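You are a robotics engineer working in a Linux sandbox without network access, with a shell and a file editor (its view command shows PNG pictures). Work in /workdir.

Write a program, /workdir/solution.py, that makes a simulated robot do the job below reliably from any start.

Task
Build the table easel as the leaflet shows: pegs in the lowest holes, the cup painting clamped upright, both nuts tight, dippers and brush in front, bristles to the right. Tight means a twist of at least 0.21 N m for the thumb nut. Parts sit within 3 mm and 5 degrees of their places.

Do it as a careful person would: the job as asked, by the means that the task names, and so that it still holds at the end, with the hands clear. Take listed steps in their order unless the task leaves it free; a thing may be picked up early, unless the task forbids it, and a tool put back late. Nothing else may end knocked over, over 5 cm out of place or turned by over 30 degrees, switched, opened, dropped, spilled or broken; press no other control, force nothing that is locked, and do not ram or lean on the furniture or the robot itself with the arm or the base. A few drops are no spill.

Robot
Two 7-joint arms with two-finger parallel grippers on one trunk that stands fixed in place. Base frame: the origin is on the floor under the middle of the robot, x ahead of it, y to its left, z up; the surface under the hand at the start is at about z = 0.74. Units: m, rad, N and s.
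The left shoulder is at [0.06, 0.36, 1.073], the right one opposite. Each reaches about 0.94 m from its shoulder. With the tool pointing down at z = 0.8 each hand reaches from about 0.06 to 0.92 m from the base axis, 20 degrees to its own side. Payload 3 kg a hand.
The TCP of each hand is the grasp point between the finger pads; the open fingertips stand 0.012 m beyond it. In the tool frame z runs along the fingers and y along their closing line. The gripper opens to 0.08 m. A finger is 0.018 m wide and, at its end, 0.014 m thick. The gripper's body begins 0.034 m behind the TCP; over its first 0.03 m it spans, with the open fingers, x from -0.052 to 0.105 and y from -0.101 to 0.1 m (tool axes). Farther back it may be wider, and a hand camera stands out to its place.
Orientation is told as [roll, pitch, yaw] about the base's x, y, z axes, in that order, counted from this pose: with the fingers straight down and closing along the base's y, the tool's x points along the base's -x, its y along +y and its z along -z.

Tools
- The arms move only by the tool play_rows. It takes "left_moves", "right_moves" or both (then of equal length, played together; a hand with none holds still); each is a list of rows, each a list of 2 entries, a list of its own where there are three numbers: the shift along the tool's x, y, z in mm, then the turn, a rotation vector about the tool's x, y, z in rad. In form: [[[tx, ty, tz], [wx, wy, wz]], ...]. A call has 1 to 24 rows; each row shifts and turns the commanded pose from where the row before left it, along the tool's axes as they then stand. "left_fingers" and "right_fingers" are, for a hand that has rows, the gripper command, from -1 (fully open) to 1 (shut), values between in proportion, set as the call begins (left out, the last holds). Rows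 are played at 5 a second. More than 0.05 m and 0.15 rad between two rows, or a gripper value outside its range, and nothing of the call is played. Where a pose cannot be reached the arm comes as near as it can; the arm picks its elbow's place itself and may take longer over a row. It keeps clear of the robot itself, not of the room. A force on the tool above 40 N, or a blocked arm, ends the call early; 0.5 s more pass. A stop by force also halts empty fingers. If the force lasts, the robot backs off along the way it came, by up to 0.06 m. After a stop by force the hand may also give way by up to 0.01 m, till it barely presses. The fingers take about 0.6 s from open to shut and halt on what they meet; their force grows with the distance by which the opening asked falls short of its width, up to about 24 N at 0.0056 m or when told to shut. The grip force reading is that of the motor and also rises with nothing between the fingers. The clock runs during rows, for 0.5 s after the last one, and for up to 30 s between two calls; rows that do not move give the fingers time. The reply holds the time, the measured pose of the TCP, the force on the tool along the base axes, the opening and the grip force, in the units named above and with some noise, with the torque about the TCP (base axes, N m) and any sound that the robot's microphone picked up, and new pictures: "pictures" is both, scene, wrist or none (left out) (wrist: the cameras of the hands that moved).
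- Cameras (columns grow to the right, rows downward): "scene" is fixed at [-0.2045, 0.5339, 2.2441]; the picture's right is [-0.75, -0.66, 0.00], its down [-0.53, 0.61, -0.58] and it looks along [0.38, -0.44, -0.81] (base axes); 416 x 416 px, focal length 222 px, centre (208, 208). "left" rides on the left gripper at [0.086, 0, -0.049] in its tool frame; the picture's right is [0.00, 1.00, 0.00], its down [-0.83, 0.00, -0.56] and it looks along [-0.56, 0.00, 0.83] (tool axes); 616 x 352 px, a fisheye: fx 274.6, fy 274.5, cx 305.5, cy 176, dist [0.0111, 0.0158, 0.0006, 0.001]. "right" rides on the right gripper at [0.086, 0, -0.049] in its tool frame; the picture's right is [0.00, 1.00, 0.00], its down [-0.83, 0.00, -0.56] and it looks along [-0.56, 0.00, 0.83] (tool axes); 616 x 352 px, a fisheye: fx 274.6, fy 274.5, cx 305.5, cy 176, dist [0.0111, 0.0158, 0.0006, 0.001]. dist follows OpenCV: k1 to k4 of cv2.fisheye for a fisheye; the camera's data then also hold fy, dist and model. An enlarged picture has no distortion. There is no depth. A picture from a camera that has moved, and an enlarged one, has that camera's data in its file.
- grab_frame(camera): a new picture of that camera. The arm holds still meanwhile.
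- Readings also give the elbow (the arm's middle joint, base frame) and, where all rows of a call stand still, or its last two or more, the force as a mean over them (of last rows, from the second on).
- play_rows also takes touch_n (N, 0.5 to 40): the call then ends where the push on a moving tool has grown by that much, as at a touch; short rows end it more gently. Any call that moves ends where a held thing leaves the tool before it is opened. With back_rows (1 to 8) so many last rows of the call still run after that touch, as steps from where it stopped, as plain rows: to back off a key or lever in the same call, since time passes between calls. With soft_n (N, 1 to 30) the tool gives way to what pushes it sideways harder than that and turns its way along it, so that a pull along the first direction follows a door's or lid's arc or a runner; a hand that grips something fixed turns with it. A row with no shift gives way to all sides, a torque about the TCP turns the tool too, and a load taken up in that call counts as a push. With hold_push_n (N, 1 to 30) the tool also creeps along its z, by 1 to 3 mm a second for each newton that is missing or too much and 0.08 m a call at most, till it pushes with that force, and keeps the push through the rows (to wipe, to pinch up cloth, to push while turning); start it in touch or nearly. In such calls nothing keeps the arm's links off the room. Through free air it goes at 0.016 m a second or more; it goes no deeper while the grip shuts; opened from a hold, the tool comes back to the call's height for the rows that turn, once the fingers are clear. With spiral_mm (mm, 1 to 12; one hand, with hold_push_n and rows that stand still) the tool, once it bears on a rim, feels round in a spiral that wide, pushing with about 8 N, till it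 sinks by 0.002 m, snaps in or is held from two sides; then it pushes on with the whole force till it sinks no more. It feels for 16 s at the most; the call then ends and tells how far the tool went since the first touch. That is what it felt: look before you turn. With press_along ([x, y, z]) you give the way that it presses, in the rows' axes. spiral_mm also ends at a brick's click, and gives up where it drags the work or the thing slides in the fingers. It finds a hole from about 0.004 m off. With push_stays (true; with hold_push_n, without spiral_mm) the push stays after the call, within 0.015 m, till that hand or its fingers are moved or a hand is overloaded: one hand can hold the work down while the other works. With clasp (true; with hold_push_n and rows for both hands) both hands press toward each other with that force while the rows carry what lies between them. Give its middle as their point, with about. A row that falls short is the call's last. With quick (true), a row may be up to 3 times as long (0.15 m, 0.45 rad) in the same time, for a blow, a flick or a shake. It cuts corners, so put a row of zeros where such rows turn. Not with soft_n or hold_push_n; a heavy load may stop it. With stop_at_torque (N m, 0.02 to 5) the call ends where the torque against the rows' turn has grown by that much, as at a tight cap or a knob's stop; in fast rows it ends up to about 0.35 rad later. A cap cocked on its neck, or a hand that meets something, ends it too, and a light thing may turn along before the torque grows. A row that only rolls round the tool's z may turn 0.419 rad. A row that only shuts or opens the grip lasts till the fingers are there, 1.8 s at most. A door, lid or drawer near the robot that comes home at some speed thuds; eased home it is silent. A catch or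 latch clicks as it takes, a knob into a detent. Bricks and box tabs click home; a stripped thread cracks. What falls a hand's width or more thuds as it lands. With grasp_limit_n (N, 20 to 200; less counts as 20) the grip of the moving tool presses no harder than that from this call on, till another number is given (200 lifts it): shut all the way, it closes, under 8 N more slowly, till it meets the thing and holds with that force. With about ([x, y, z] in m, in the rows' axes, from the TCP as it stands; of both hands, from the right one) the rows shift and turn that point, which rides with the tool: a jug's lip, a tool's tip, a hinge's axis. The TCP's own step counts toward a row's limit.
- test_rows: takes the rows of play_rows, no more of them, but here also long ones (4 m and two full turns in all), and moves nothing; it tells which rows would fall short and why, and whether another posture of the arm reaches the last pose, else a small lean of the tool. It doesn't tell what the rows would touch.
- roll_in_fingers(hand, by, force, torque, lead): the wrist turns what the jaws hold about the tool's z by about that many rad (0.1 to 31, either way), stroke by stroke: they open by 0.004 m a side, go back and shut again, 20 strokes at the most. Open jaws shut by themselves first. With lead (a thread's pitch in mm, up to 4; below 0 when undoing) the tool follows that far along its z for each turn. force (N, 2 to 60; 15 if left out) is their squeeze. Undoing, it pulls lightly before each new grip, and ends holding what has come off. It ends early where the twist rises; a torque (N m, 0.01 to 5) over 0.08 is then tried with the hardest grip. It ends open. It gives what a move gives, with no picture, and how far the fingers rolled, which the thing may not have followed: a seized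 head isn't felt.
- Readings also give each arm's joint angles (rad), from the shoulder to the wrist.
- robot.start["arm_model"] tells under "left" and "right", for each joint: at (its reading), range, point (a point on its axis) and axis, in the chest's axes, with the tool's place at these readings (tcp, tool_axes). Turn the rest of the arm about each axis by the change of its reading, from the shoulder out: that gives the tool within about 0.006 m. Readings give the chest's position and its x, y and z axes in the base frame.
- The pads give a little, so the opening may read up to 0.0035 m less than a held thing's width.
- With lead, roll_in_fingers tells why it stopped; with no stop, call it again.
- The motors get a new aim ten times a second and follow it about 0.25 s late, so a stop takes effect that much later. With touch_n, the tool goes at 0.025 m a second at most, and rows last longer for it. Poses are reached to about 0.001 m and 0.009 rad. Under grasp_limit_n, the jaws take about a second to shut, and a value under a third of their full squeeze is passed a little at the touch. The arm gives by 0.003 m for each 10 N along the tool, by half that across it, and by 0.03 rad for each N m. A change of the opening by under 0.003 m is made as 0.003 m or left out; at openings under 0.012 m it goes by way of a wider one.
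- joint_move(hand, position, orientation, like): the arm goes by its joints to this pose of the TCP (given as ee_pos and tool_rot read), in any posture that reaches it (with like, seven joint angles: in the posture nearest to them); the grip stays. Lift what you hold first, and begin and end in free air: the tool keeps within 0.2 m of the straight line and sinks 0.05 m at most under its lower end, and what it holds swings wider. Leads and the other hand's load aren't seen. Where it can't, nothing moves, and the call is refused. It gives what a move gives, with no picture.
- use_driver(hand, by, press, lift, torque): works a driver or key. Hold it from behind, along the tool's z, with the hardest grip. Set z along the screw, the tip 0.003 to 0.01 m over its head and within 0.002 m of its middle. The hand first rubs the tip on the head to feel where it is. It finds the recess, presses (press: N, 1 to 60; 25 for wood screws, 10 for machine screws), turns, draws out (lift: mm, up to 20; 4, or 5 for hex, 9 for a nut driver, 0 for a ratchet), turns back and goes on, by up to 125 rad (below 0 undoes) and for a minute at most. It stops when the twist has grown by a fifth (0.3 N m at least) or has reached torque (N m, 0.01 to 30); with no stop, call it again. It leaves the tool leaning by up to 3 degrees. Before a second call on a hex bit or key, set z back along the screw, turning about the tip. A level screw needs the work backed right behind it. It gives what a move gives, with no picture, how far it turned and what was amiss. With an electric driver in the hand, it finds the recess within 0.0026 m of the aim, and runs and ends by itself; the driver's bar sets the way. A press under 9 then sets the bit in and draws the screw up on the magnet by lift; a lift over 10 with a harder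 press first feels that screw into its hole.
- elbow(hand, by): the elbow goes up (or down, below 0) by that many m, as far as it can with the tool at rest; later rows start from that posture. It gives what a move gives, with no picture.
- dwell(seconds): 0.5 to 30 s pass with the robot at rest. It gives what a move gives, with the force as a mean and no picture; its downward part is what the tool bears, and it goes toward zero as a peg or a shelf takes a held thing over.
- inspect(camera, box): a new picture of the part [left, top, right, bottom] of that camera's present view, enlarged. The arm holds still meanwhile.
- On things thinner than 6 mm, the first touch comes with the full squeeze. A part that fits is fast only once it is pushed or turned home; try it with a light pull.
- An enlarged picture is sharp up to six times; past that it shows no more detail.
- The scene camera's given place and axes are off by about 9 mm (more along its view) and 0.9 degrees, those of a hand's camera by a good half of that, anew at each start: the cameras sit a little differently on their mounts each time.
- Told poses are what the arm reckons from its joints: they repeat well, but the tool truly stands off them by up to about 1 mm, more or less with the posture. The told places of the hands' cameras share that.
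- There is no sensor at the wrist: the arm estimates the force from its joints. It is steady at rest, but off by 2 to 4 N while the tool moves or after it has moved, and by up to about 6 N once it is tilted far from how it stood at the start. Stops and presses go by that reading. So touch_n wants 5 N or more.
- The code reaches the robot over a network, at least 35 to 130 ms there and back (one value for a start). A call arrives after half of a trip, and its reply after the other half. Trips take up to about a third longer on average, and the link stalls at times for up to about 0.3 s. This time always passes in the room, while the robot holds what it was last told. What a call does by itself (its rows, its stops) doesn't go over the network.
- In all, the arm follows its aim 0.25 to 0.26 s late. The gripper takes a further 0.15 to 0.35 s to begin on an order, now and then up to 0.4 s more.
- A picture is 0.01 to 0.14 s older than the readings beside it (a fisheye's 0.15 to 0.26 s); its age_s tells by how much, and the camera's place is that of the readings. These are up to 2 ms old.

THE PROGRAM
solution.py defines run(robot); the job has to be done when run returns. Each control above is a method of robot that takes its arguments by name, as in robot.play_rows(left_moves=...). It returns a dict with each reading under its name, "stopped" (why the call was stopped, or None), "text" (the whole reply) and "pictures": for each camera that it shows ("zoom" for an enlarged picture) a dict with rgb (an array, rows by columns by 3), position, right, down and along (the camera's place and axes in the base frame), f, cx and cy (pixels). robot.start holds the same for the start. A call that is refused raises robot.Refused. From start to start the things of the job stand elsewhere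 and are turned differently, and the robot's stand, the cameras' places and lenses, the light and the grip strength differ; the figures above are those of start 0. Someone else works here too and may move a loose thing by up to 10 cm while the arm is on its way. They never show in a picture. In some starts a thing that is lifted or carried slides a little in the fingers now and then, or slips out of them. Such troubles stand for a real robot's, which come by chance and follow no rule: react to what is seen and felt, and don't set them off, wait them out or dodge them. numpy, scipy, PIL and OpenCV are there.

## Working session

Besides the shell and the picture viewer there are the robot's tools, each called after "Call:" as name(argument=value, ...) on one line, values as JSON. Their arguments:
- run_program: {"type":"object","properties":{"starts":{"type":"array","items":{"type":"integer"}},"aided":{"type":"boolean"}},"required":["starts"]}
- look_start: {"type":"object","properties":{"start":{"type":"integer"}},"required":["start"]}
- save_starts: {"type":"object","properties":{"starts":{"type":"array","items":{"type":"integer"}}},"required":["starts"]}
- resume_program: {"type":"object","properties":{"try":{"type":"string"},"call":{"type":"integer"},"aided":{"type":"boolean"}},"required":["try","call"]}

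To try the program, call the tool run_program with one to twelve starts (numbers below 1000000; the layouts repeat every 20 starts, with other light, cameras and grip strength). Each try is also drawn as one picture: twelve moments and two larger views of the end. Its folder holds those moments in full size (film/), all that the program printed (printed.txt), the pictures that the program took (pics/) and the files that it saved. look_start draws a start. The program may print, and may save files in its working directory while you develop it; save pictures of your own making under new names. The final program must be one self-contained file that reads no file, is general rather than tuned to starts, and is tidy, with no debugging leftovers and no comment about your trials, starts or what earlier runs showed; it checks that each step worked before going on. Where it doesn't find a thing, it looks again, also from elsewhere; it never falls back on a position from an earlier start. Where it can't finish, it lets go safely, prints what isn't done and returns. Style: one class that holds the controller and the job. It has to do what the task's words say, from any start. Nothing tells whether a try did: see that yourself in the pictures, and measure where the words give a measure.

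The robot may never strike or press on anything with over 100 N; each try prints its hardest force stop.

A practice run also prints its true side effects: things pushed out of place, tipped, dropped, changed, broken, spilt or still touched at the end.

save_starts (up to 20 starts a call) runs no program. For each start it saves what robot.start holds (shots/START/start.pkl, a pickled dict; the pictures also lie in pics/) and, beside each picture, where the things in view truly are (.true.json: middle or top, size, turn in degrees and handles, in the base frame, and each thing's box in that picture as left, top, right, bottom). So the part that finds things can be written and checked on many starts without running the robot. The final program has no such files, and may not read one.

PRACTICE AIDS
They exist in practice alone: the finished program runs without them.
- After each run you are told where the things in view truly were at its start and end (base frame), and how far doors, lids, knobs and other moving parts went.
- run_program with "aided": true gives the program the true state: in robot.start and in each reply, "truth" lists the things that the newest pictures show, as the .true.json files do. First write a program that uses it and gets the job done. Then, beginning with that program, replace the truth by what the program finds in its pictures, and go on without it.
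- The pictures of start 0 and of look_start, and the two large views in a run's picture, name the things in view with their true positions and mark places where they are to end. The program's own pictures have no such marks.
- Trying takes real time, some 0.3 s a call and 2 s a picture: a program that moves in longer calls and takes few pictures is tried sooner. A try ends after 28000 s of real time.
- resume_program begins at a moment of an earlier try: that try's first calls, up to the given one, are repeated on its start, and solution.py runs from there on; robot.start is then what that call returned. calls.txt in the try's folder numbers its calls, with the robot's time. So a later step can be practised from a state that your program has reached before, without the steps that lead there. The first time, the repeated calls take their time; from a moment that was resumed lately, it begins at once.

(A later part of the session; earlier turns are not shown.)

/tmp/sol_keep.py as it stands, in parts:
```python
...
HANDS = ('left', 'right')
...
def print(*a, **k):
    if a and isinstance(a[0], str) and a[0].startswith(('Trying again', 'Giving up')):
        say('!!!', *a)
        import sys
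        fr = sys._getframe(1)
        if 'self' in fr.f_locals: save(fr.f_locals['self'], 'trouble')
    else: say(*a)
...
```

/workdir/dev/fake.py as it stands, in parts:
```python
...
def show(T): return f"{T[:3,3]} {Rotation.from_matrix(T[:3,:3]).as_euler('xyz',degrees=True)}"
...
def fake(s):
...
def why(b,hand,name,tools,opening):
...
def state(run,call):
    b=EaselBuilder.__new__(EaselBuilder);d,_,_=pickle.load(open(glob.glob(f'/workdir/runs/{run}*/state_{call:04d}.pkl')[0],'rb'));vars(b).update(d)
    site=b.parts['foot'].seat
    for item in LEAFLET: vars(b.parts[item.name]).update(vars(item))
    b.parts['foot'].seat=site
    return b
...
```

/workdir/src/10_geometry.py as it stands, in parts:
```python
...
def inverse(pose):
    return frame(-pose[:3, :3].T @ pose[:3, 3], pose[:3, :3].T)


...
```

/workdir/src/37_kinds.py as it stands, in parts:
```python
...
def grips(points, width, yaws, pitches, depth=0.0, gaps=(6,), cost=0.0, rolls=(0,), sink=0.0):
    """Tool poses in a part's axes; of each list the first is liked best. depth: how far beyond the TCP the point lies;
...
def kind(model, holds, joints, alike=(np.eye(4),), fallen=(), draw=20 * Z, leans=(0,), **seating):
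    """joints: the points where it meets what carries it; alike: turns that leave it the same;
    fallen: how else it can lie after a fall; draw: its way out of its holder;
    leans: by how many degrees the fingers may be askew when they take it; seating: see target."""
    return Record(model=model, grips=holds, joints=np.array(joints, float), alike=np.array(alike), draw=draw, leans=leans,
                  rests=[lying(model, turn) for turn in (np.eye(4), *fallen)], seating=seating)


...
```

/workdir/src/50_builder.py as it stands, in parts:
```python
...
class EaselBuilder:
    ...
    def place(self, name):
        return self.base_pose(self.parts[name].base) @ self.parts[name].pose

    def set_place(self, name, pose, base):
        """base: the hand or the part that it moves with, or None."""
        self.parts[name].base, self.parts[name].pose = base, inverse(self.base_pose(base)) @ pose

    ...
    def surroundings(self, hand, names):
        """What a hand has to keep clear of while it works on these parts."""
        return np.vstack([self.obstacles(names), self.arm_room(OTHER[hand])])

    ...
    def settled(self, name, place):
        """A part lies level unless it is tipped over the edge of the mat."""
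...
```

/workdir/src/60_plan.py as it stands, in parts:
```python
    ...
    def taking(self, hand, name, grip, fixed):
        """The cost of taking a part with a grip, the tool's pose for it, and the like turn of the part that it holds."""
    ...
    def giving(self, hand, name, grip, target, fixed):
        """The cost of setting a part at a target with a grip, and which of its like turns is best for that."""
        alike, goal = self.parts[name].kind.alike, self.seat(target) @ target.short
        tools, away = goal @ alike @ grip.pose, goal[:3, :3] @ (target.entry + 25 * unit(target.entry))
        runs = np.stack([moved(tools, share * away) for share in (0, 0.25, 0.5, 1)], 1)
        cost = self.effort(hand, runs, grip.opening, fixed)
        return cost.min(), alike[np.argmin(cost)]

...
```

```bash
cd /workdir; cat src/62_handle.py src/64_steps.py
```

```text
    # ------------------------------------------------------------ taking and setting down

    def take(self, plan):
        name, hand, grip = plan.name, plan.hand, plan.grip
        part, way_out = self.parts[name], self.way_out(name)
        self.set_place(name, self.place(name) @ plan.like, part.base)
        on_part = inverse(self.place(name)) @ plan.tool
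        self.travel(hand, plan.tool @ shift(z=-HOVER))
        resting = spread((2.5, 2.5, 0.7), (1, 1, 1.5), frame(turn=self.place(name)[:3, :3].T))
        part.lost = True
        if not self.observe([name], resting, self.snap(hand, self.extent(name, 12)))[0]:
            raise RuntimeError(f'the {name} is not where it was')
        tool = self.place(name) @ on_part
        for opening in (grip.opening, grip.width + 4):
            self.move(hand, [tool @ shift(z=-30)], 15, **self.fingers(hand, opening))
            self.play(hand, [(tool @ shift(z=grip.sink), 4)] * 2, touch_n=7)
            if (inverse(tool) @ self.tool(hand))[2, 3] > -2.5:
                break
        else:
            self.missed.append(tool)
            self.move(hand, [tool @ shift(z=-HOVER)], 15)
            raise RuntimeError(f'the fingers met something beside the {name}')
        self.set_fingers(hand, 0)
        if not -4.5 < self.opening(hand) - grip.width < 7:
            self.set_fingers(hand, grip.opening)
            self.move(hand, [tool @ shift(z=-HOVER)], 15)
            raise RuntimeError(f'the {name} is not between the fingers')
        off = as_six(inverse(self.tool(hand)) @ self.place(name) @ grip.pose)
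        place = self.place(name)
        part.taken_from = part if part.base else target((), place, place[:3, :3].T @ way_out, slack=12)
        self.arms[hand].held, part.plan, part.stage, part.lost = name, plan, 'held', False
        part.base, part.pose = hand, nudge(off * (1, 0, 1, 0, 1, 0)) @ inverse(grip.pose)
        self.move(hand, [moved(tool, way_out)], 4)

    def check_grip(self, hand):
        """Raises if the part that a hand should hold is gone."""
        name = self.arms[hand].held
        if self.opening(hand) < 0.6 * self.parts[name].plan.grip.width - 1:
            self.let_go(name, self.place(name), None, 'loose')
            self.parts[name].lost = True
            self.arms[hand].aim = self.told(hand)
            raise RuntimeError(f'the {name} slipped out of the fingers')

    def let_go(self, name, place, base, stage):
        part = self.parts[name]
        self.arms[part.plan.hand].held, part.stage = None, stage
        self.set_place(name, place, base)

    def gap_doubt(self, names, doubt, points):
        """The doubt (3 x 3) about where points of the first part are, counted from the nearest of the others."""
        places, total = [self.place(name) for name in names], 0
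        for point in points:
            link = np.zeros((3, len(names), 6))
            others = sorted(range(1, len(names)), key=lambda i: np.linalg.norm(places[i][:3, 3] - point))
            for i, sign in zip([0, *others], (1, -1)):
                link[:, i] = sign * adjoint(moved(places[i], -point))[:3]
            total = total + link.reshape(3, -1) @ doubt @ link.reshape(3, -1).T
        return total / len(points)

    def sight(self, plan, goal):
        """Looks at a held part and at what is to carry it in the same pictures, till it is sure how they lie."""
        name, on = plan.name, plan.target.on
        part, names = self.parts[name], [name, *on]
        doubt = block_diag(spread((2, 0.7, 2), (0.2, 2, 0.4), inverse(part.pose)) * plan.attempts ** 2,
                           *(spread((1.5, 1.5, 0.5), (0.1, 0.1, 0.5) if other == 'foot' else (0.6, 0.6, 0.15)) for other in on))
        joints, way = carry(self.place(name), part.kind.joints), unit(goal[:3, :3] @ part.entry)
        points, views, seen = np.vstack([joints, carry(goal, part.kind.joints)]), [], set()
        if self.sees(plan.hand, points):
            seen, doubt = self.observe(names, doubt, self.snap(plan.hand, around(points, 30)))
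        for _ in range(4):
            gap = self.gap_doubt(names, doubt, joints)
            if len(seen) == len(names) and np.trace(gap) - 0.8 * way @ gap @ way < (0.5 + 0.15 * len(views)) ** 2:
                return
            views.append(self.look(points, (170, 240, 320, 400), (15, 30, 45, 60), names, 45, gap, views))
            more, doubt = self.observe(names, doubt, views[-1])
            seen |= more
        if len(seen) < len(names):
            self.parts['foot'].lost = not seen.issuperset(on)
            raise RuntimeError(f'the {min(set(names) - seen)} is not where it should be')

    def goal(self, plan, height=0.0):
        """Where a held part is to be when it is so far before the place where it is let go."""
        return self.seat(plan.target) @ plan.target.short @ frame(height * unit(plan.target.entry)) @ plan.turn

    def way_to(self, plan, height):
        return carry(self.goal(plan, height) - self.place(plan.name), self.parts[plan.name].kind.joints.mean(0))

    def height(self, plan):
        way = self.way_to(plan, 0)
        return way @ (way - self.way_to(plan, 1))

    def line_up(self, plan):
        """Brings a held part to just before what is to carry it."""
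        part, hand, length = self.parts[plan.name], plan.hand, np.linalg.norm(plan.target.entry)
        self.travel(hand, self.goal(plan, length + 25) @ inverse(part.pose))
        self.move(hand, [self.goal(plan, length + 10) @ inverse(part.pose)], 5)
        if plan.target.on:
            self.sight(plan, self.goal(plan, length))
        self.move(hand, [self.goal(plan, length + 8) @ inverse(part.pose)], 3)

    def enter(self, plan):
        """Feels the way in; where the part meets a rim, it tries again a little to the side. Tells whether it got in."""
        name, hand, target = plan.name, plan.hand, plan.target
        length, held = np.linalg.norm(target.entry), self.parts[name].pose
        inside = max(length - 5, 0) if target.press else 0
        across = self.goal(plan)[:3, :3] @ np.array([np.roll(unit(target.entry), k) for k in (1, 2)]).T
        for aside in PECKS:
            self.set_place(name, moved(self.tool(hand) @ held, across @ aside), hand)
            self.slide(hand, [(self.way_to(plan, length + 4), 2)] * 2)
            if not self.slide(hand, [(self.way_to(plan, inside), 1)], touch_n=6) or self.height(plan) < target.slack:
                return True
        self.parts[name].pose = held
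        return False

    def put(self, plan):
        name, hand, target = plan.name, plan.hand, plan.target
        length, way_to = np.linalg.norm(target.entry), functools.partial(self.way_to, plan)
        plan.attempts += 1
        self.line_up(plan)
        free = self.force(hand)
        if self.enter(plan) and target.press:
            near = min(self.height(plan), 3)
            self.slide(hand, [(way_to(near), 4.5), (way_to(-2 - 0.5 * target.press), 1)], touch_n=target.press)
        left = self.height(plan)
        if left > target.slack:
            self.slide(hand, [(way_to(length + 10), 4)])
            raise RuntimeError(f'the {name} stopped {left:.0f} mm short')
        self.ease(hand, unit(way_to(1) - way_to(0)), free)
        clear = way_to(length + 25)
        stage = 'set' if target is self.parts[name] else 'loose'
        if target.on:
            self.let_go(name, self.place(name) @ inverse(plan.turn), 'foot', stage)
        else:
            self.let_go(name, target.seat, None, stage)
        self.set_fingers(hand, plan.grip.opening)
        self.slide(hand, [(clear, 10)])
        self.arms[hand].aim = self.told(hand)

    def put_back(self, plan):
        """Sets a held part down where it was taken."""
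        plan.target, plan.turn = self.parts[plan.name].taken_from, np.eye(4)
        self.put(plan)

    def ease(self, hand, back, free):
        """Backs off till the force on the tool is about what it was in free air."""
        for _ in range(3):
            push = (self.force(hand) - free) @ back
            if push < 4:
                return
            self.slide(hand, [(0.3 * push * back, 2)] * 2)

    def push(self, name, spot, pitches):
        """Pushes a part along the x axis of spot with the tips of the shut fingers, till they are at that spot."""
        tools = np.array([spot @ spin(Z, yaw) @ spin(Y, -pitch) @ DOWN @ shift(7.5, 0, -10.5)
                          for yaw in (0, 10, -10) for pitch in pitches])
        runs = np.stack([moved(tools, -back * spot[:3, 0]) for back in (0, 20)], 1)
        costs = {hand: self.effort(hand, runs, 0, self.surroundings(hand, [name])) + np.arange(len(tools)) / 3
                 + np.linalg.norm((self.tool(hand) - spot)[:3, 3]) / 60 for hand in HANDS}
        hand = min(HANDS, key=lambda hand: costs[hand].min())
        if costs[hand].min() == np.inf:
            raise RuntimeError(f'there is no room to push the {name}')
        end, before = runs[np.argmin(costs[hand])]
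        self.travel(hand, before @ shift(z=-45))
        self.set_fingers(hand, 0)
        self.move(hand, [before], 10)
        self.slide(hand, [((end - self.tool(hand))[:3, 3], 1.5)] * 2, touch_n=12)
        self.move(hand, [before, before @ shift(z=-45)], 10)

    def review(self, name, doubt):
        """Looks at a part that has been let go, and at what carries it."""
        part, names, views = self.parts[name], [name, *self.parts[name].on], []
        edges = part.kind.model.edges
        points = carry(self.place(name), edges[::len(edges) // 30, 0])
        doubt = block_diag(doubt, *[spread(1, (0.4, 0.8, 0.2))] * len(part.on))
        for _ in range(3):
            views.append(self.look(points, (260, 340), (15, 30, 45), [name], 35, self.gap_doubt(names, doubt, points), views))
            if name in self.observe(names, doubt, views[-1])[0]:
                return
        part.lost = self.parts['foot'].lost = True
        raise RuntimeError(f'the {name} is not where it was put')

    def offset(self, name):
        """How far a part is from its seat."""
        part = self.parts[name]
        return np.linalg.norm(carry(self.place(name) - self.seat(part), part.kind.joints.mean(0)))

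    # ------------------------------------------------------------ the steps of the leaflet

    def straighten_painting(self):
        """The painting leans forward in its groove; under the clamp it stays as it is pushed."""
        for further in np.arange(4) * 1.2:
            self.review('painting', spread((1, 1, 0.7), (0.3, 2.5, 0.3)))
            lean = np.degrees(as_six(inverse(self.place('foot')) @ self.place('painting'))[4])
            if lean > -2:
                return
            upright = self.place('painting') @ spin(Y, -1.2 - lean)
            self.push('painting', upright @ shift(further - 2, 0, 95), (42, 46, 38, 50))
            self.set_place('painting', upright, 'foot')
        raise RuntimeError('the painting does not stay upright')

    def tighten(self, name):
        """Runs a nut down its stud. The hand sinks and strays a little as it rolls, so it is set right between the calls.
        Where the pads slip before the higher torque, the lower one will do: it is still above what counts as tight."""
        part = self.parts[name]
        grip = part.kind.grips[0]
        choices = {hand: self.giving(hand, name, grip, part, self.surroundings(hand, [name])) for hand in HANDS}
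        hand = min(HANDS, key=lambda hand: choices[hand][0])
        self.travel(hand, self.seat(part) @ part.short @ choices[hand][1] @ grip.pose @ shift(z=-35))
        if not self.observe([name], spread((1.5, 1.5, 0.3), 0.5), self.snap(hand, self.extent(name, 12)))[0]:
            self.review(name, spread((2, 2, 3), 1))
        axis = self.place(name)[:3, 3] * (1, 1, 0) + self.seat(part)[2, 3] * Z
        while True:
            over = axis + (25 - min(part.rolled / (2 * np.pi), 6)) * Z
            self.move(hand, [frame(over) @ spin(Z, heading(self.tool(hand))) @ DOWN], 5, **self.fingers(hand, grip.opening))
            reply = self.call('roll_in_fingers', hand=hand, by=17, force=15, lead=1,
                              torque=float(np.interp(part.rolled, (35, 65), NUT_TORQUES)))
            part.rolled, self.arms[hand].aim = part.rolled + reply['fingers rolled'], self.told(hand)
            if reply['stopped'] or part.rolled > 85:
                break
        self.move(hand, [moved(self.tool(hand), 35 * Z)], 10)
        if 'torque asked' not in (reply['stopped'] or ''):
            raise RuntimeError(f'the {name} does not get tight')

    def finish(self, name):
        """Does what is left to do once a part has been let go at its seat, and checks that it sits there."""
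        part = self.parts[name]
        if part.kind.model is PEG:
            self.push(name, self.seat(part) @ shift(PEG.bounds[0, 0] + 0.5), (35, 30, 40))
        if part.kind.model is NUT:
            self.tighten(name)
        if part.on:
            self.set_place(name, self.seat(part), 'foot')
        if part.kind.model is CLAMP:
            self.straighten_painting()
        self.review(name, spread(2, (1, 2, 1)) if part.on else spread((2, 2, 0.5), (0.1, 0.1, 1)))
        if part.on and self.offset(name) > 3:
            if part.doubted and part.kind.model is not PEG and part.kind.model is not NUT:
                part.stage = 'loose'
            part.doubted = not part.doubted
            raise RuntimeError(f'the {name} seems to sit {self.offset(name):.0f} mm off')
        part.stage = 'done'

    def install(self, name):
        """Takes a part on from whatever stage it has reached."""
        part = self.parts[name]
        while part.stage != 'done':
            lost = [other for other in self.parts if self.parts[other].lost]
            held = [self.parts[arm.held].plan for arm in self.arms.values() if arm.held]
            if lost:
                self.seek(lost[0])
            elif held and held[0].attempts < 3:
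                self.put(held[0])
            elif held:
                self.put_back(held[0])
            elif part.stage == 'loose':
                self.take(self.plan(name, part) or self.detour(name))
            else:
                self.finish(name)

    def persist(self, step, *arguments):
        """Tries a step several times, avoiding the viewpoints and grips that have failed."""
        self.shunned, self.missed = [], []
        for tries_left in reversed(range(TRIES)):
            try:
                return step(*arguments)
            except RuntimeError as trouble:
                if not tries_left:
                    raise
                print(f'Trying again: {trouble}.')
                self.shunned += [] if self.last_eye is None else [self.last_eye]

    def withdraw(self):
        """Sets down what is still held and takes the hands away from the work."""
        for arm in self.arms.values():
            if arm.held:
                self.put_back(self.parts[arm.held].plan)
        for hand, arm in self.arms.items():
            self.travel(hand, arm.park)

    def run(self):
        try:
            self.survey()
            self.choose_site()
            for name in self.parts:
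                self.persist(self.install, name)
            self.persist(self.straighten_painting)
            print('The easel is built.')
        except RuntimeError as trouble:
            undone = [name for name, part in self.parts.items() if part.stage != 'done']
            print(f'Giving up: {trouble}. Not done: {", ".join(undone) or "the painting upright"}.')
        with contextlib.suppress(RuntimeError):
            self.persist(self.withdraw)
```

```bash
cd /workdir; cat src/30_vision.py src/31_search.py dev/tail.py dev/build.sh dev/g.sh; ls dev runs
```

```text
# ---------------------------------------------------------------- pictures

def project(view, points):
    """Pixels of points given in the camera's axes."""
    if view.dist is None:
        flat = points[..., :2] / np.maximum(points[..., 2:], 1e-3)
    else:
        radius = np.linalg.norm(points[..., :2], axis=-1, keepdims=True) + 1e-9
        off_axis = np.arctan2(radius, points[..., 2:])
        flat = points[..., :2] / radius * off_axis * np.polyval([*view.dist[::-1], 1], off_axis ** 2)
    return flat * view.f + view.centre


def in_picture(view, pixels, border=3):
    return ((pixels > border) & (pixels < np.array(view.image.shape[1::-1]) - 1 - border)).all(-1)


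def coarser(view, point, most=2.5):
    """The view with no more than so many pixels to a millimetre at the point: knurls and threads then blur into lines."""
    scale = most * np.linalg.norm(point - view.camera[:3, 3]) / view.f
    if scale < 1:
        view.image = cv2.resize(view.image, None, fx=scale, fy=scale, interpolation=cv2.INTER_AREA)
        view.f, view.centre = view.f * scale, (view.centre + 0.5) * scale - 0.5
    return view


def sample(image, pixels):
    pixels = pixels.astype(np.float32)
    return cv2.remap(image, pixels[..., 0], pixels[..., 1], cv2.INTER_LINEAR, borderMode=cv2.BORDER_REPLICATE)


def outline(model, pose, view, cover):
    """The model's edges in a view: pixels, normals, how far a change of pose moves each, and their points.
    cover: (pose, blocks) of what may stand in front."""
    eye = view.camera[:3, 3]
    points, tangents = seen_edges(model, carry(inverse(pose), eye))
    to_camera = inverse(view.camera) @ pose
    free = in_picture(view, project(view, carry(to_camera, points))) & (carry(to_camera, points)[:, 2] > 10)
    for place, blocks in [view.hand, *cover]:
        free &= ~hidden(carry(inverse(place) @ pose, points), carry(inverse(place), eye), blocks)
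    points, tangents = points[free], tangents[free]
    pixels = project(view, carry(to_camera, points))

    def flow(motion):
        return (project(view, carry(to_camera, points + 1e-3 * motion)) - pixels) / 1e-3

    normals = unit(flow(tangents))[:, ::-1] * (1, -1)
    motions = [X, Y, Z] + [np.cross(axis, points) for axis in (X, Y, Z)]
    return pixels, normals, np.stack([(flow(motion) * normals).sum(1) for motion in motions], 1), points


def edge_profile(view, pixels, normals, reach):
    """Edge strength (0 to 1) at the crests along each normal, in half pixels from -reach to reach,
    and the exact offset of each crest."""
    steps = np.arange(-2 * reach - 2, 2 * reach + 3) / 2
    across = pixels[:, None] + normals[:, None] * steps[:, None]
    colour = np.mean([sample(view.image, across + k * (normals[:, None, ::-1] * (1, -1))) for k in (-2, -1, 0, 1, 2)], 0)
    slope = np.linalg.norm(colour[:, 2:] - colour[:, :-2], axis=2)
    before, here, after = slope[:, :-2], slope[:, 1:-1], slope[:, 2:]
    crest = (here >= before) & (here > after) & (here > 0.45 * maximum_filter1d(here, 11, axis=1))
    offset = steps[2:-2] + 0.25 * (before - after) / np.minimum(before - 2 * here + after, -1e-6)
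    return np.where(crest, here ** 2 / (here ** 2 + view.grain ** 2), 0), offset


def widened(strength, offset, width):
    """For each place along the normals: the support of the best crest nearby, and where that lies."""
    count = strength.shape[1]
    support, target = np.zeros_like(strength), np.zeros_like(strength)
    for k in range(-min(int(5 * width), count - 1), min(int(5 * width), count - 1) + 1):
        to, source = slice(max(0, -k), count - max(0, k)), slice(max(0, k), count - max(0, -k))
        value = strength[:, source] * np.exp(-0.5 * (k / 2 / width) ** 2)
        better = value > support[:, to]
        support[:, to][better], target[:, to][better] = value[better], offset[:, source][better]
    return support, target


def fit(model, guess, views, doubt, cover=(), search=True):
    """Lay the model on the edges in the views. guess and doubt (see spread) are the prior.
    Gives the pose, the share of its edges that were found, a score that asks for edges in every direction,
    their points, and what they tell about the change from the guess (as information and evidence)."""
    rng = np.random.default_rng(0)
    state, prior, root = np.zeros(6), np.linalg.inv(doubt), np.linalg.cholesky(doubt)
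    for stage in range(0 if search else 2, 5):
        pose = guess @ nudge(state)
        screens = [(pose @ inverse(guess) @ place, blocks) for place, blocks in cover]
        parts = [(view, *outline(model, pose, view, screens)) for view in views]
        parts = [part for part in parts if len(part[1])]
        if sum(len(part[1]) for part in parts) < 12:
            return Record(pose=guess, share=0.0, score=0.0, points=[])
        if stage < 2:
            thin = max(1, sum(len(part[1]) for part in parts) // 300)
            parts = [(view, *(column[::thin] for column in rest)) for view, *rest in parts]
        gain = np.vstack([part[3] for part in parts])
        scatter = np.percentile(np.linalg.norm(gain @ root, axis=1), 80)
        reach = int(np.clip((2.5, 0.8, 0, 0, 0)[stage] * scatter, 5, 90))
        strength, offset = map(np.vstack, zip(*(edge_profile(*part[:3], reach) for part in parts)))
        rows = np.arange(len(gain))

        def look_up(tables, changes):
            place = np.rint(2 * (changes @ gain.T + reach)).astype(int)
            inside = (place >= 0) & (place <= 4 * reach)
            return [table[rows, np.clip(place, 0, 4 * reach)] * inside for table in tables]

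        def merit(support, changes):
            return look_up([support], changes)[0].mean(1) - 0.004 * ((state + changes) @ prior * (state + changes)).sum(1)

        changes, widths = np.zeros((1, 6)), [1.5, 1.0] if stage == 2 else [0.8]
        if stage < 2:
            widths = np.geomspace(max(1.5, reach / 10), 1.0, 4)
            changes = np.vstack([changes, rng.normal(size=(4000, 6)) @ root.T * (1.1, 0.35)[stage]])
        for width, keep in zip(widths, (150, 60, 20, 8)):
            support, target = widened(strength, offset, width)
            changes = changes[np.argsort(-merit(support, changes))[:keep]]
            for _ in range(3):
                weight, aim = look_up([support, target], changes)
                weight = weight / width ** 2
                information = np.einsum('hn,ni,nj->hij', weight, gain, gain, optimize=True) + prior
                changes = np.linalg.solve(information, ((weight * aim) @ gain - prior @ state)[..., None])[..., 0]
        best = np.argmax(merit(support, changes))
        state = state + changes[best]
    found = look_up([support], changes)[0][best]
    normals = np.vstack([part[2] for part in parts])
    least = eigh((normals.T * found) @ normals + np.eye(2), normals.T @ normals + 2 * np.eye(2), eigvals_only=True)[0]
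    return Record(pose=guess @ nudge(state), share=found.mean(), score=(found.mean() + least) / 2,
                  points=np.vstack([part[4] for part in parts]),
                  information=information[best] - prior, evidence=information[best] @ state)


def left_after(doubt, eyes, point):
    """What is left of the doubt (3 x 3) about a point once it has been seen from one of the eyes."""
    rays = (point - eyes)[..., None]
    square = (rays ** 2).sum(-2, keepdims=True)
    across = np.eye(3) - rays * rays.swapaxes(-1, -2) / square
    return np.linalg.inv(np.linalg.inv(doubt) + (1000 ** 2 * across + 70 ** 2 * np.eye(3)) / square)


def edge_maps(view, low, size, cell, height, slack):
    """Seen from above on a level at that height: where edges of each of 8 directions run."""
    grid = np.stack(np.broadcast_arrays(*np.meshgrid(*(low[i] + cell * np.arange(size[i]) for i in (0, 1)),
                                                     indexing='ij'), height), -1)
    pixels = project(view, carry(inverse(view.camera), grid))
    plan = cv2.GaussianBlur(sample(view.image, pixels), (0, 0), 0.7)
    dx, dy = np.gradient(plan, axis=(0, 1))
    cosine, sine = (dx * dx - dy * dy).sum(2), 2 * (dx * dy).sum(2)
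    power = np.hypot(cosine, sine) + (0.6 * view.grain) ** 2
    seen, maps = in_picture(view, pixels), []
    for twice in np.arange(8) * np.pi / 4:
        match = np.clip(-(cosine * np.cos(twice) + sine * np.sin(twice)) / power, 0, 1) ** 3
        match = cv2.dilate(match.astype(np.float32), np.ones((slack, slack)))
        maps.append(np.where(seen, match - 0.5 * cv2.blur(match, (15, 15)), 0.15).astype(np.float32))
    return maps


def search(model, rest, yaws, view, centre, reach, count=6):
    """Likely poses of a model that lies as `rest`, turned by one of the yaws, within reach (x, y) of centre."""
    radius = np.linalg.norm(carry(rest, corners(model.bounds))[:, :2], axis=1).max()
    cell = 2.0 if radius > 60 else 0.8
    rim, span = int(radius / cell) + 2, (np.broadcast_to(reach, 2) / cell).astype(int) * 2
    low, maps = centre[:2] - (span / 2 + rim) * cell, {}
    best, best_yaw = np.zeros(span // 2, np.float32), np.zeros(span // 2)
    for yaw in yaws:
        pose = spin(Z, yaw) @ rest
        points, tangents = seen_edges(model, carry(inverse(moved(pose, centre * (1, 1, 0))), view.camera[:3, 3]))
        points, tangents = carry(pose, points), tangents @ pose[:3, :3].T
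        level = np.flatnonzero(np.abs(tangents[:, 2]) < 0.5)
        along = np.abs(tangents[level] @ pose[:3, 1]) > 0.7
        level = np.hstack([group[::len(group) // 80 + 1] for group in (level[along], level[~along])])
        total = np.zeros_like(best)
        for (x, y, z), tangent in zip(points[level], tangents[level]):
            layer = round(z / (2 * cell)) * 2 * cell
            if layer not in maps:
                maps[layer] = edge_maps(view, low, span + 2 * rim, cell, layer, 3)
            i, j = rim + round(x / cell), rim + round(y / cell)
            direction = round(np.arctan2(tangent[1], tangent[0]) * 8 / np.pi) % 8
            total += maps[layer][direction][i:i + span[0]:2, j:j + span[1]:2]
        total /= max(len(level), 1)
        best_yaw[total > best] = yaw
        best = np.maximum(best, total)
    peaks = np.argwhere(best == cv2.dilate(best, np.ones((5, 5))))
    peaks = peaks[np.argsort(-best[tuple(peaks.T)])[:count]]
    return [shift(*(low + (rim + 2 * peak) * cell)) @ spin(Z, best_yaw[tuple(peak)]) @ rest for peak in peaks]


# ======================================================== development only
import time, pickle, os, glob, traceback
np.set_printoptions(precision=2, suppress=True, linewidth=200)
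DEV = Record(calls=0, n=0, t0=time.time(), quiet=False)
def show(T): return f"{T[:3,3]} {Rotation.from_matrix(T[:3,:3]).as_euler('xyz',degrees=True)}"
_print = print
def log(*a):
    with open('log.txt', 'a') as f: _print(f'[{DEV.calls}]', *a, file=f)
def say(*a): log(*a); _print(f'[{DEV.calls}]', *a)
class Proxy:
    def __init__(s, robot): s.r = robot; s.start = robot.start; s.Refused = robot.Refused
    def __getattr__(s, k):
        def f(**kw):
            r = getattr(s.r, k)(**kw); DEV.calls += 1
            for l in r['text'].split('\n'):
                if l and not l.startswith(('left_','right_','time_s','chest','left joints','right joints','taken','every row')) and 'times; it has' not in l: log('   >>', k, l[:300])
            if r.get('stopped'): log('   STOP', r['stopped'][:200])
            return r
        return f
_snap = EaselBuilder.snap
def snap(self, hand, points=None):
    v = _snap(self, hand, points); v.n = DEV.n; DEV.n += 1
    d = dict(vars(v)); d['image'] = (v.image * 255).round().astype(np.uint8); d['fits'] = []; d['call'] = DEV.calls
    v.dump = d; pickle.dump(d, open(f'v{v.n:03d}.pkl', 'wb'))
    return v
EaselBuilder.snap = snap
_fit = fit
def fit(model, guess, views, doubt, cover=(), search=True):
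    r = _fit(model, guess, views, doubt, cover, search)
    name = [k for k, m in globals().items() if m is model][0]
    for v in views:
        if hasattr(v, 'dump'):
            v.dump['fits'].append(dict(name=name, guess=guess, pose=r.pose, score=r.score, share=r.share, doubt=doubt, cover=list(cover), count=len(r.points)))
            pickle.dump(v.dump, open(f'v{v.n:03d}.pkl', 'wb'))
            if not DEV.quiet: log(f'   fit v{v.n} {name} share {r.share:.2f} score {r.score:.2f} n {len(r.points)} change', as_six(inverse(guess) @ r.pose) * [1, 1, 1, 57.3, 57.3, 57.3])
    return r
def wrap(name, before=None, after=None):
    f = getattr(EaselBuilder, name, None)
    if f is None: return
    def g(self, *a, **k):
        if before: before(self, *a, **k)
        r = f(self, *a, **k)
        if after: after(self, r, *a, **k)
        return r
    setattr(EaselBuilder, name, g)
def save(self, tag):
    d = {k: v for k, v in vars(self).items() if k != 'robot'}
    pickle.dump((d, DEV.calls, DEV.n), open(f'state_{DEV.calls:04d}.pkl', 'wb'))
    log(f'=== STATE {tag} robot time {self.readings["time_s"]} real {time.time() - DEV.t0:.0f}')
def restore(robot, runid, call):
    self = EaselBuilder.__new__(EaselBuilder)
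    d, DEV.calls, DEV.n = pickle.load(open(glob.glob(f'/workdir/runs/{runid}*/state_{call:04d}.pkl')[0], 'rb'))
    vars(self).update(d); self.robot = Proxy(robot); self.readings.update(robot.start)
    site = self.parts['foot'].seat
    for item in LEAFLET: vars(self.parts[item.name]).update(vars(item))
    self.parts['foot'].seat = site
    for a in self.arms.values(): a.park = frame(a.shoulder * (1, 1.12, 1) + (350, 0, 50)) @ DOWN
    return self
def quiet(v): DEV.quiet = v
wrap('detect', lambda s, *a, **k: quiet(True), lambda s, r, *a, **k: (quiet(False), log('   detect', np.array([f.score for f in r[:6]]))))
wrap('calibrate', None, lambda s, r, h: log('calib', h, as_six(s.arms[h].lens_error) * [1, 1, 1, 1e3, 1e3, 1e3], 'tilt', as_six(frame(turn=s.arms[h].tilt))[3:] * 1000, 'foot', show(s.place('foot'))))
wrap('find_loose', None, lambda s, r, n, *a, **k: log('found', n, show(s.place(n)) if r else 'NOT'))
wrap('find_tray', None, lambda s, r, *a: log('tray', r and show(s.tray)))
wrap('observe', None, lambda s, r, n, d, v: [log('   obs', k, show(s.place(k))) for k in n])
wrap('gap_doubt', None, lambda s, r, n, d, p: log('   gap', np.sqrt(np.diag(r)), 'off', as_six(inverse(s.seat(s.parts[n[0]])) @ s.place(n[0]))[:3]) if len(n) > 1 else 0)
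def ori(p,yaw=0,pitch=0,roll=0): return frame(p)@spin(Z,yaw)@spin(X,roll)@spin(Y,-pitch)@DOWN
_play = EaselBuilder.play
def play(self, hand, legs, **o):
    r = _play(self, hand, legs, **o)
    if legs[-1][1] < 16:
        d = as_six(inverse(legs[-1][0]) @ self.tool(hand))
        log(f'   play {hand} {o} to', legs[-1][0][:3, 3], 'err', (self.tool(hand) - legs[-1][0])[:3, 3], d[3:] * 1000, 'F', np.array(self.readings[hand + '_contact_force']), f'w {self.opening(hand):.1f}')
    return r
EaselBuilder.play = play
wrap('set_fingers', None, lambda s, r, h, o: log('   fingers', h, o, s.opening(h), s.readings[h + '_grasp_force'], 'F', np.array(s.readings[h + '_contact_force'])))
wrap('take', lambda s, p: log('TAKE', p.name, p.hand, f'{p.cost:.1f}', show(p.tool @ DOWN), 'opening', p.grip.opening))
wrap('put', lambda s, p: log('PUT', p.name))
wrap('choose_site', None, lambda s, r: (log('site', show(inverse(s.tray) @ s.parts['foot'].seat), show(s.parts['foot'].seat)), save(s, 'survey')))
wrap('install', None, lambda s, r, n, *a, **k: (log('  off seat', as_six(inverse(s.seat(s.parts[n])) @ s.place(n)) * [1, 1, 1, 57.3, 57.3, 57.3]) if s.parts[n].on else 0, save(s, n)))
def swivel(b, hand):
    arm = b.arms[hand]; t = b.told(hand); st = posture(arm, t[None, :3, 3], t[None, :3, 2])
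    e = np.array(b.readings[hand + '_elbow']) * 1000
    return f"{hand} tcp {t[:3,3].round()} tw {twist(arm, t[None])[0]:.0f} lean {st.lean[0]:.2f} elbow {e.round()} side {(e - arm.shoulder) @ st.side[0]:.0f} q {np.array(b.readings[hand + '_joint angles'])} t {b.readings['time_s']}"
wrap('follow', None, lambda s, r, h, p, j: log('   went', [tuple(x) for x in p[1:-1, :3, 3].round().astype(int).tolist()], swivel(s, h), 'dq', np.abs(np.array(s.readings[h + '_joint angles']) - j[-1]).max().round(2)))
def steps(robot, runid, call, names, prep=None):
    if runid: b = restore(robot, runid, call)
    else:
        b = EaselBuilder(Proxy(robot)); b.survey(); b.choose_site()
    if prep: prep(b)
    try:
        for n in names: b.persist(b.install, n)
    except Exception:
        log(traceback.format_exc()[-900:]); save(b, 'crash')
    return b
_slide = EaselBuilder.slide
def slide(self, hand, legs, **o):
    p = self.tool(hand)[:3, 3].copy(); EaselBuilder.play = _play
    try: r = _slide(self, hand, legs, **o)
    finally: EaselBuilder.play = play
    log(f'   slide {hand} {o} by', legs[-1][0], 'left', p + legs[-1][0] - self.tool(hand)[:3, 3], 'F', np.array(self.readings[hand + '_contact_force']), f'w {self.opening(hand):.1f}')
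    return r
EaselBuilder.slide = slide

def sight_before(s, p, g): DEV.held = s.parts[p.name].pose.copy()
def sight_after(s, r, p, g):
    d = as_six(frame(p.grip.pose[:3, 3] * 0) @ s.parts[p.name].pose @ inverse(DEV.held)) * [1, 1, 1, 57.3, 57.3, 57.3]
    log('   INHAND', p.name, d)
wrap('sight', sight_before, sight_after)
wrap('seek', lambda s, n: log('SEEK', n, show(s.place(n))), lambda s, r, n: log('   sought', n, s.parts[n].stage, show(s.place(n))))
def print(*a, **k):
    if a and isinstance(a[0], str) and a[0].startswith(('Trying again', 'Giving up')):
        say('!!!', *a)
        import sys
        fr = sys._getframe(1)
        if 'self' in fr.f_locals: save(fr.f_locals['self'], 'trouble')
    else: say(*a)
def whole(robot): EaselBuilder(Proxy(robot)).run()
def onward(robot, runid, call, prep=None):
    b = restore(robot, runid, call); b.survey = b.choose_site = lambda: None
    if prep: prep(b)
    global save
    _save = save
    def save(self, tag):
        k = {n: vars(self).pop(n) for n in ('survey', 'choose_site')}; _save(self, tag); vars(self).update(k)
    b.run()
#!/bin/bash
# build.sh            -> clean final file;  build.sh X.py -> with dev tail and X.py
cd /workdir
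python3 - "$@" <<'P'
import glob,sys
parts={f:open(f).read() for f in sorted(glob.glob('src/*.py'))}
more=''.join(v for f,v in parts.items() if f.startswith('src/6'))
s=''.join(v for f,v in parts.items() if not f.startswith('src/6')).replace('#MORE#\n',more)
import re
s=re.sub(r'\n+(# -{60,} )',r'\n\n\n\1',s)
if len(sys.argv)>1: s+=open('dev/tail.py').read()+open('dev/'+sys.argv[1]).read()
open('solution.py','w').write(s); compile(s,'solution.py','exec')
P
#!/bin/bash
# g.sh RUN_start from-regex n [exclude] [width]
d=$(ls -d /workdir/runs/$1*/ | tail -1); f=$d/log.txt; [ -f $f ] || f=$d/printed.txt
awk "/$2/{f=1} f" $f | grep -v -E "${4:-NOTHING}" | grep -v -E '>> play_rows stopped|head pan|=== STATE trouble' | sed -E 's/ elbow .* t ([0-9.]+) dq/ t \1 dq/; s/went .* (left|right) tcp/went \1/; s/the force on the tool changed by.*/touch/; s/  +/ /g' | cut -c1-${5:-170} | head -$3
dev:
build.sh
e1.py
e2.py
e3.py
e4.py
e5.py
ed.py
fake.py
g.sh
hand.py
l.sh
meas.py
mk.sh
off.py
p1.py
rect.py
sheet.py
sites.pkl
sol_040.py
sol_042.py
src_042
tail.py
v.py
x.py
xlib.py

runs:
002_start1
003_start0
004_start0
005_start0
006_start3
007_start0
008_start0
009_start0
010_start16
011_start16
012_start3
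013_start3
014_start3
015_start3
016_start3
017_start3
018_start3
019_start3
020_start3
021_start3
022_start3
023_start3
024_start3
025_start3
026_start3
027_start3
028_start3
029_start3
030_start3
031_start3
032_start3
033_start3
034_start3
035_start3
036_start3
037_start13
037_start5
038_start13
039_start13
039_start20
039_start22
039_start36
039_start5
039_start9
040_start42
040_start44
040_start46
040_start47
040_start48
040_start50
040_start51
040_start52
040_start54
040_start55
040_start57
040_start58
041_start102
041_start114
041_start42
041_start47
041_start54
041_start62
041_start67
041_start74
041_start82
041_start94
042_start119
042_start120
042_start121
042_start122
042_start123
042_start125
042_start129
042_start130
042_start131
042_start132
042_start133
042_start136
```

```bash
cd /workdir; cat > /tmp/t3.py <<'E'
exec(open('/workdir/dev/fake.py').read())
b=state('042_start129',353)
n='right washer'
print(show(b.place(n)), show(inverse(b.tray)@b.place(n)), b.parts[n].base, b.parts[n].stage)
print('foot',show(inverse(b.tray)@b.place('foot')))
for k,p in b.parts.items(): print(k,p.stage,show(inverse(b.tray)@b.place(k)))
lev=b.settled(n,b.place(n)); print('settled',show(lev))
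for pl in (b.place(n),lev):
  b.set_place(n,pl,None)
  for hand in HANDS:
    fixed=b.surroundings(hand,[n])
    for g in b.parts[n].kind.grips:
        c,tool,like=b.taking(hand,n,g,fixed); m,turn=b.giving(hand,n,g,b.parts[n],fixed)
        print(hand,g.depth,g.opening,g.cost,c,m)
g=b.parts[n].kind.grips[-1]
for a in b.parts[n].kind.alike:
    print(why(b,'right',n,(b.place(n)@a@g.pose)[None],g.opening))
E
python3 /tmp/t3.py
```

```text
[739.87 -58.44 752.  ] [0. 0. 0.] [-138.86  126.73    0.  ] [0.   0.   0.04] None loose
foot [-215.2   291.04   -0.34] [-0.06  0.1  29.7 ]
foot done [-215.2   291.04   -0.34] [-0.06  0.1  29.7 ]
right upright done [-133.61  221.41    4.02] [-0.   -0.14 29.65]
left upright done [-230.71  396.47    4.23] [-0.06 -0.08 29.63]
right peg done [-141.88  218.03   48.99] [-0.03 -0.73 29.4 ]
left peg done [-239.69  390.82   48.64] [-0.12 -0.93 29.6 ]
ledge done [-191.53  303.55   54.67] [ 0.18 -2.15 29.05]
painting done [-197.51  301.4    57.95] [-0.24 -1.02 29.03]
clamp done [-189.57  303.3   181.32] [-0.21  2.38 28.94]
rail done [-181.36  309.29  220.17] [ 0.94 -0.6  28.88]
right washer loose [-138.86  126.73    0.  ] [0.   0.   0.04]
left washer loose [-85. -90.  10.] [0. 0. 0.]
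right nut loose [-152.54   20.61    0.  ] [0.   0.   0.04]
left nut loose [-171.76   99.28    0.  ] [0.   0.   0.04]
right dipper loose [-170.78  -90.26    0.  ] [0.   0.   0.04]
left dipper loose [-170.32  -29.69    0.  ] [0.   0.   0.04]
brush loose [-250.    10.    16.5] [0. 0. 0.]
settled [739.87 -58.44 752.  ] [0. 0. 0.]
left 8 34 0.0 inf 0.1815681783678222
left 8 34 1.0 inf 2.346766976663891
left 8 34 1.0 inf 0.18400839072832337
left 8 34 2.0 inf 4.2791585046777945
left 11.1 34 15.0 inf 2.4654556303392847
left 11.1 28 18.0 inf 2.4654556303392847
right 8 34 0.0 inf 2.687412851901555
right 8 34 1.0 inf inf
right 8 34 1.0 inf 6.825651775075095
right 8 34 2.0 inf 10.121278348298693
right 11.1 34 15.0 inf inf
right 11.1 28 18.0 inf inf
left 8 34 0.0 inf 0.1815681783678222
left 8 34 1.0 inf 2.346766976663891
left 8 34 1.0 inf 0.18400839072832337
left 8 34 2.0 inf 4.2791585046777945
left 11.1 34 15.0 inf 2.4654556303392847
left 11.1 28 18.0 inf 2.4654556303392847
right 8 34 0.0 inf 2.687412851901555
right 8 34 1.0 inf inf
right 8 34 1.0 inf 6.825651775075095
right 8 34 2.0 inf 10.121278348298693
right 11.1 34 15.0 inf inf
right 11.1 28 18.0 inf inf
strain 0.08 [(-21.8, 'body1', 'right upright'), (-21.8, 'body2', 'right upright'), (-19.3, 'body1', 'ledge'), (-14.9, 'bump', 'right upright')]
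strain 0.08 [(-19.3, 'body1', 'ledge'), (-11.4, 'body2', 'right upright'), (-10.0, 'bump', 'right upright'), (-9.4, 'body1', 'right peg')]
strain 0.08 [(-7.9, 'body1', 'ledge'), (-3.4, 'body2', 'ledge'), (0.6, 'fing', 'tray'), (0.6, 'fing', 'tray')]
strain 0.08 [(-2.4, 'body2', 'ledge'), (0.6, 'fing', 'tray'), (0.6, 'fing', 'tray'), (6.7, 'body1', 'ledge')]
strain 0.08 [(0.6, 'fing', 'tray'), (0.6, 'fing', 'tray'), (3.8, 'link7', 'clamp')]
strain 0.08 [(0.6, 'fing', 'tray'), (0.6, 'fing', 'tray'), (7.6, 'link7', 'clamp'), (8.9, 'blackbox', 'ledge')]
strain 0.08 [(0.6, 'fing', 'tray'), (0.6, 'fing', 'tray'), (4.6, 'blackbox', 'ledge')]
strain 0.08 [(-2.5, 'fing', 'left nut'), (0.6, 'fing', 'tray'), (0.6, 'fing', 'tray'), (7.3, 'blackbox', 'ledge')]
strain 0.08 [(-4.9, 'fing', 'left nut'), (0.6, 'fing', 'tray'), (0.6, 'fing', 'tray'), (5.8, 'blackbox', 'ledge')]
strain 0.08 [(-5.1, 'fing', 'left nut'), (0.6, 'fing', 'tray'), (0.6, 'fing', 'tray'), (4.1, 'link7', 'clamp')]
strain 0.08 [(-5.6, 'body1', 'ledge'), (-4.7, 'body2', 'ledge'), (-2.9, 'fing', 'left nut'), (-1.6, 'body2', 'right upright')]
strain 0.08 [(-23.5, 'body2', 'right upright'), (-18.8, 'body1', 'ledge'), (-16.6, 'bump', 'right upright'), (-15.7, 'body1', 'right upright')]
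strain 0.08 [(-21.8, 'body1', 'right upright'), (-21.8, 'body2', 'right upright'), (-19.3, 'body1', 'ledge'), (-14.9, 'bump', 'right upright')]
strain 0.08 [(-19.3, 'body1', 'ledge'), (-11.4, 'body2', 'right upright'), (-10.0, 'bump', 'right upright'), (-9.4, 'body1', 'right peg')]
strain 0.54 [(-7.9, 'body1', 'ledge'), (-3.4, 'body2', 'ledge'), (0.6, 'fing', 'tray'), (0.6, 'fing', 'tray')]
strain 1.04 [(-2.4, 'body2', 'ledge'), (0.6, 'fing', 'tray'), (0.6, 'fing', 'tray'), (6.7, 'body1', 'ledge')]
strain 1.54 [(0.6, 'fing', 'tray'), (0.6, 'fing', 'tray'), (2.6, 'camera', 'ledge'), (3.8, 'link7', 'clamp')]
strain 1.63 [(-17.3, 'camera', 'ledge'), (-7.7, 'camera', 'right upright'), (0.6, 'fing', 'tray'), (0.6, 'fing', 'tray')]
strain 1.13 [(-20.7, 'camera', 'right upright'), (-16.9, 'camera', 'ledge'), (-4.1, 'stalk', 'right upright'), (0.3, 'camera', 'painting')]
strain 0.63 [(-16.2, 'camera', 'ledge'), (-7.7, 'camera', 'painting'), (-2.5, 'fing', 'left nut'), (0.6, 'fing', 'tray')]
strain 0.13 [(-4.9, 'fing', 'left nut'), (0.3, 'camera', 'ledge'), (0.6, 'fing', 'tray'), (0.6, 'fing', 'tray')]
strain 0.08 [(-5.1, 'fing', 'left nut'), (0.6, 'fing', 'tray'), (0.6, 'fing', 'tray'), (4.1, 'link7', 'clamp')]
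strain 0.08 [(-5.6, 'body1', 'ledge'), (-4.7, 'body2', 'ledge'), (-2.9, 'fing', 'left nut'), (-1.6, 'body2', 'right upright')]
strain 0.08 [(-23.5, 'body2', 'right upright'), (-18.8, 'body1', 'ledge'), (-16.6, 'bump', 'right upright'), (-15.7, 'body1', 'right upright')]
```

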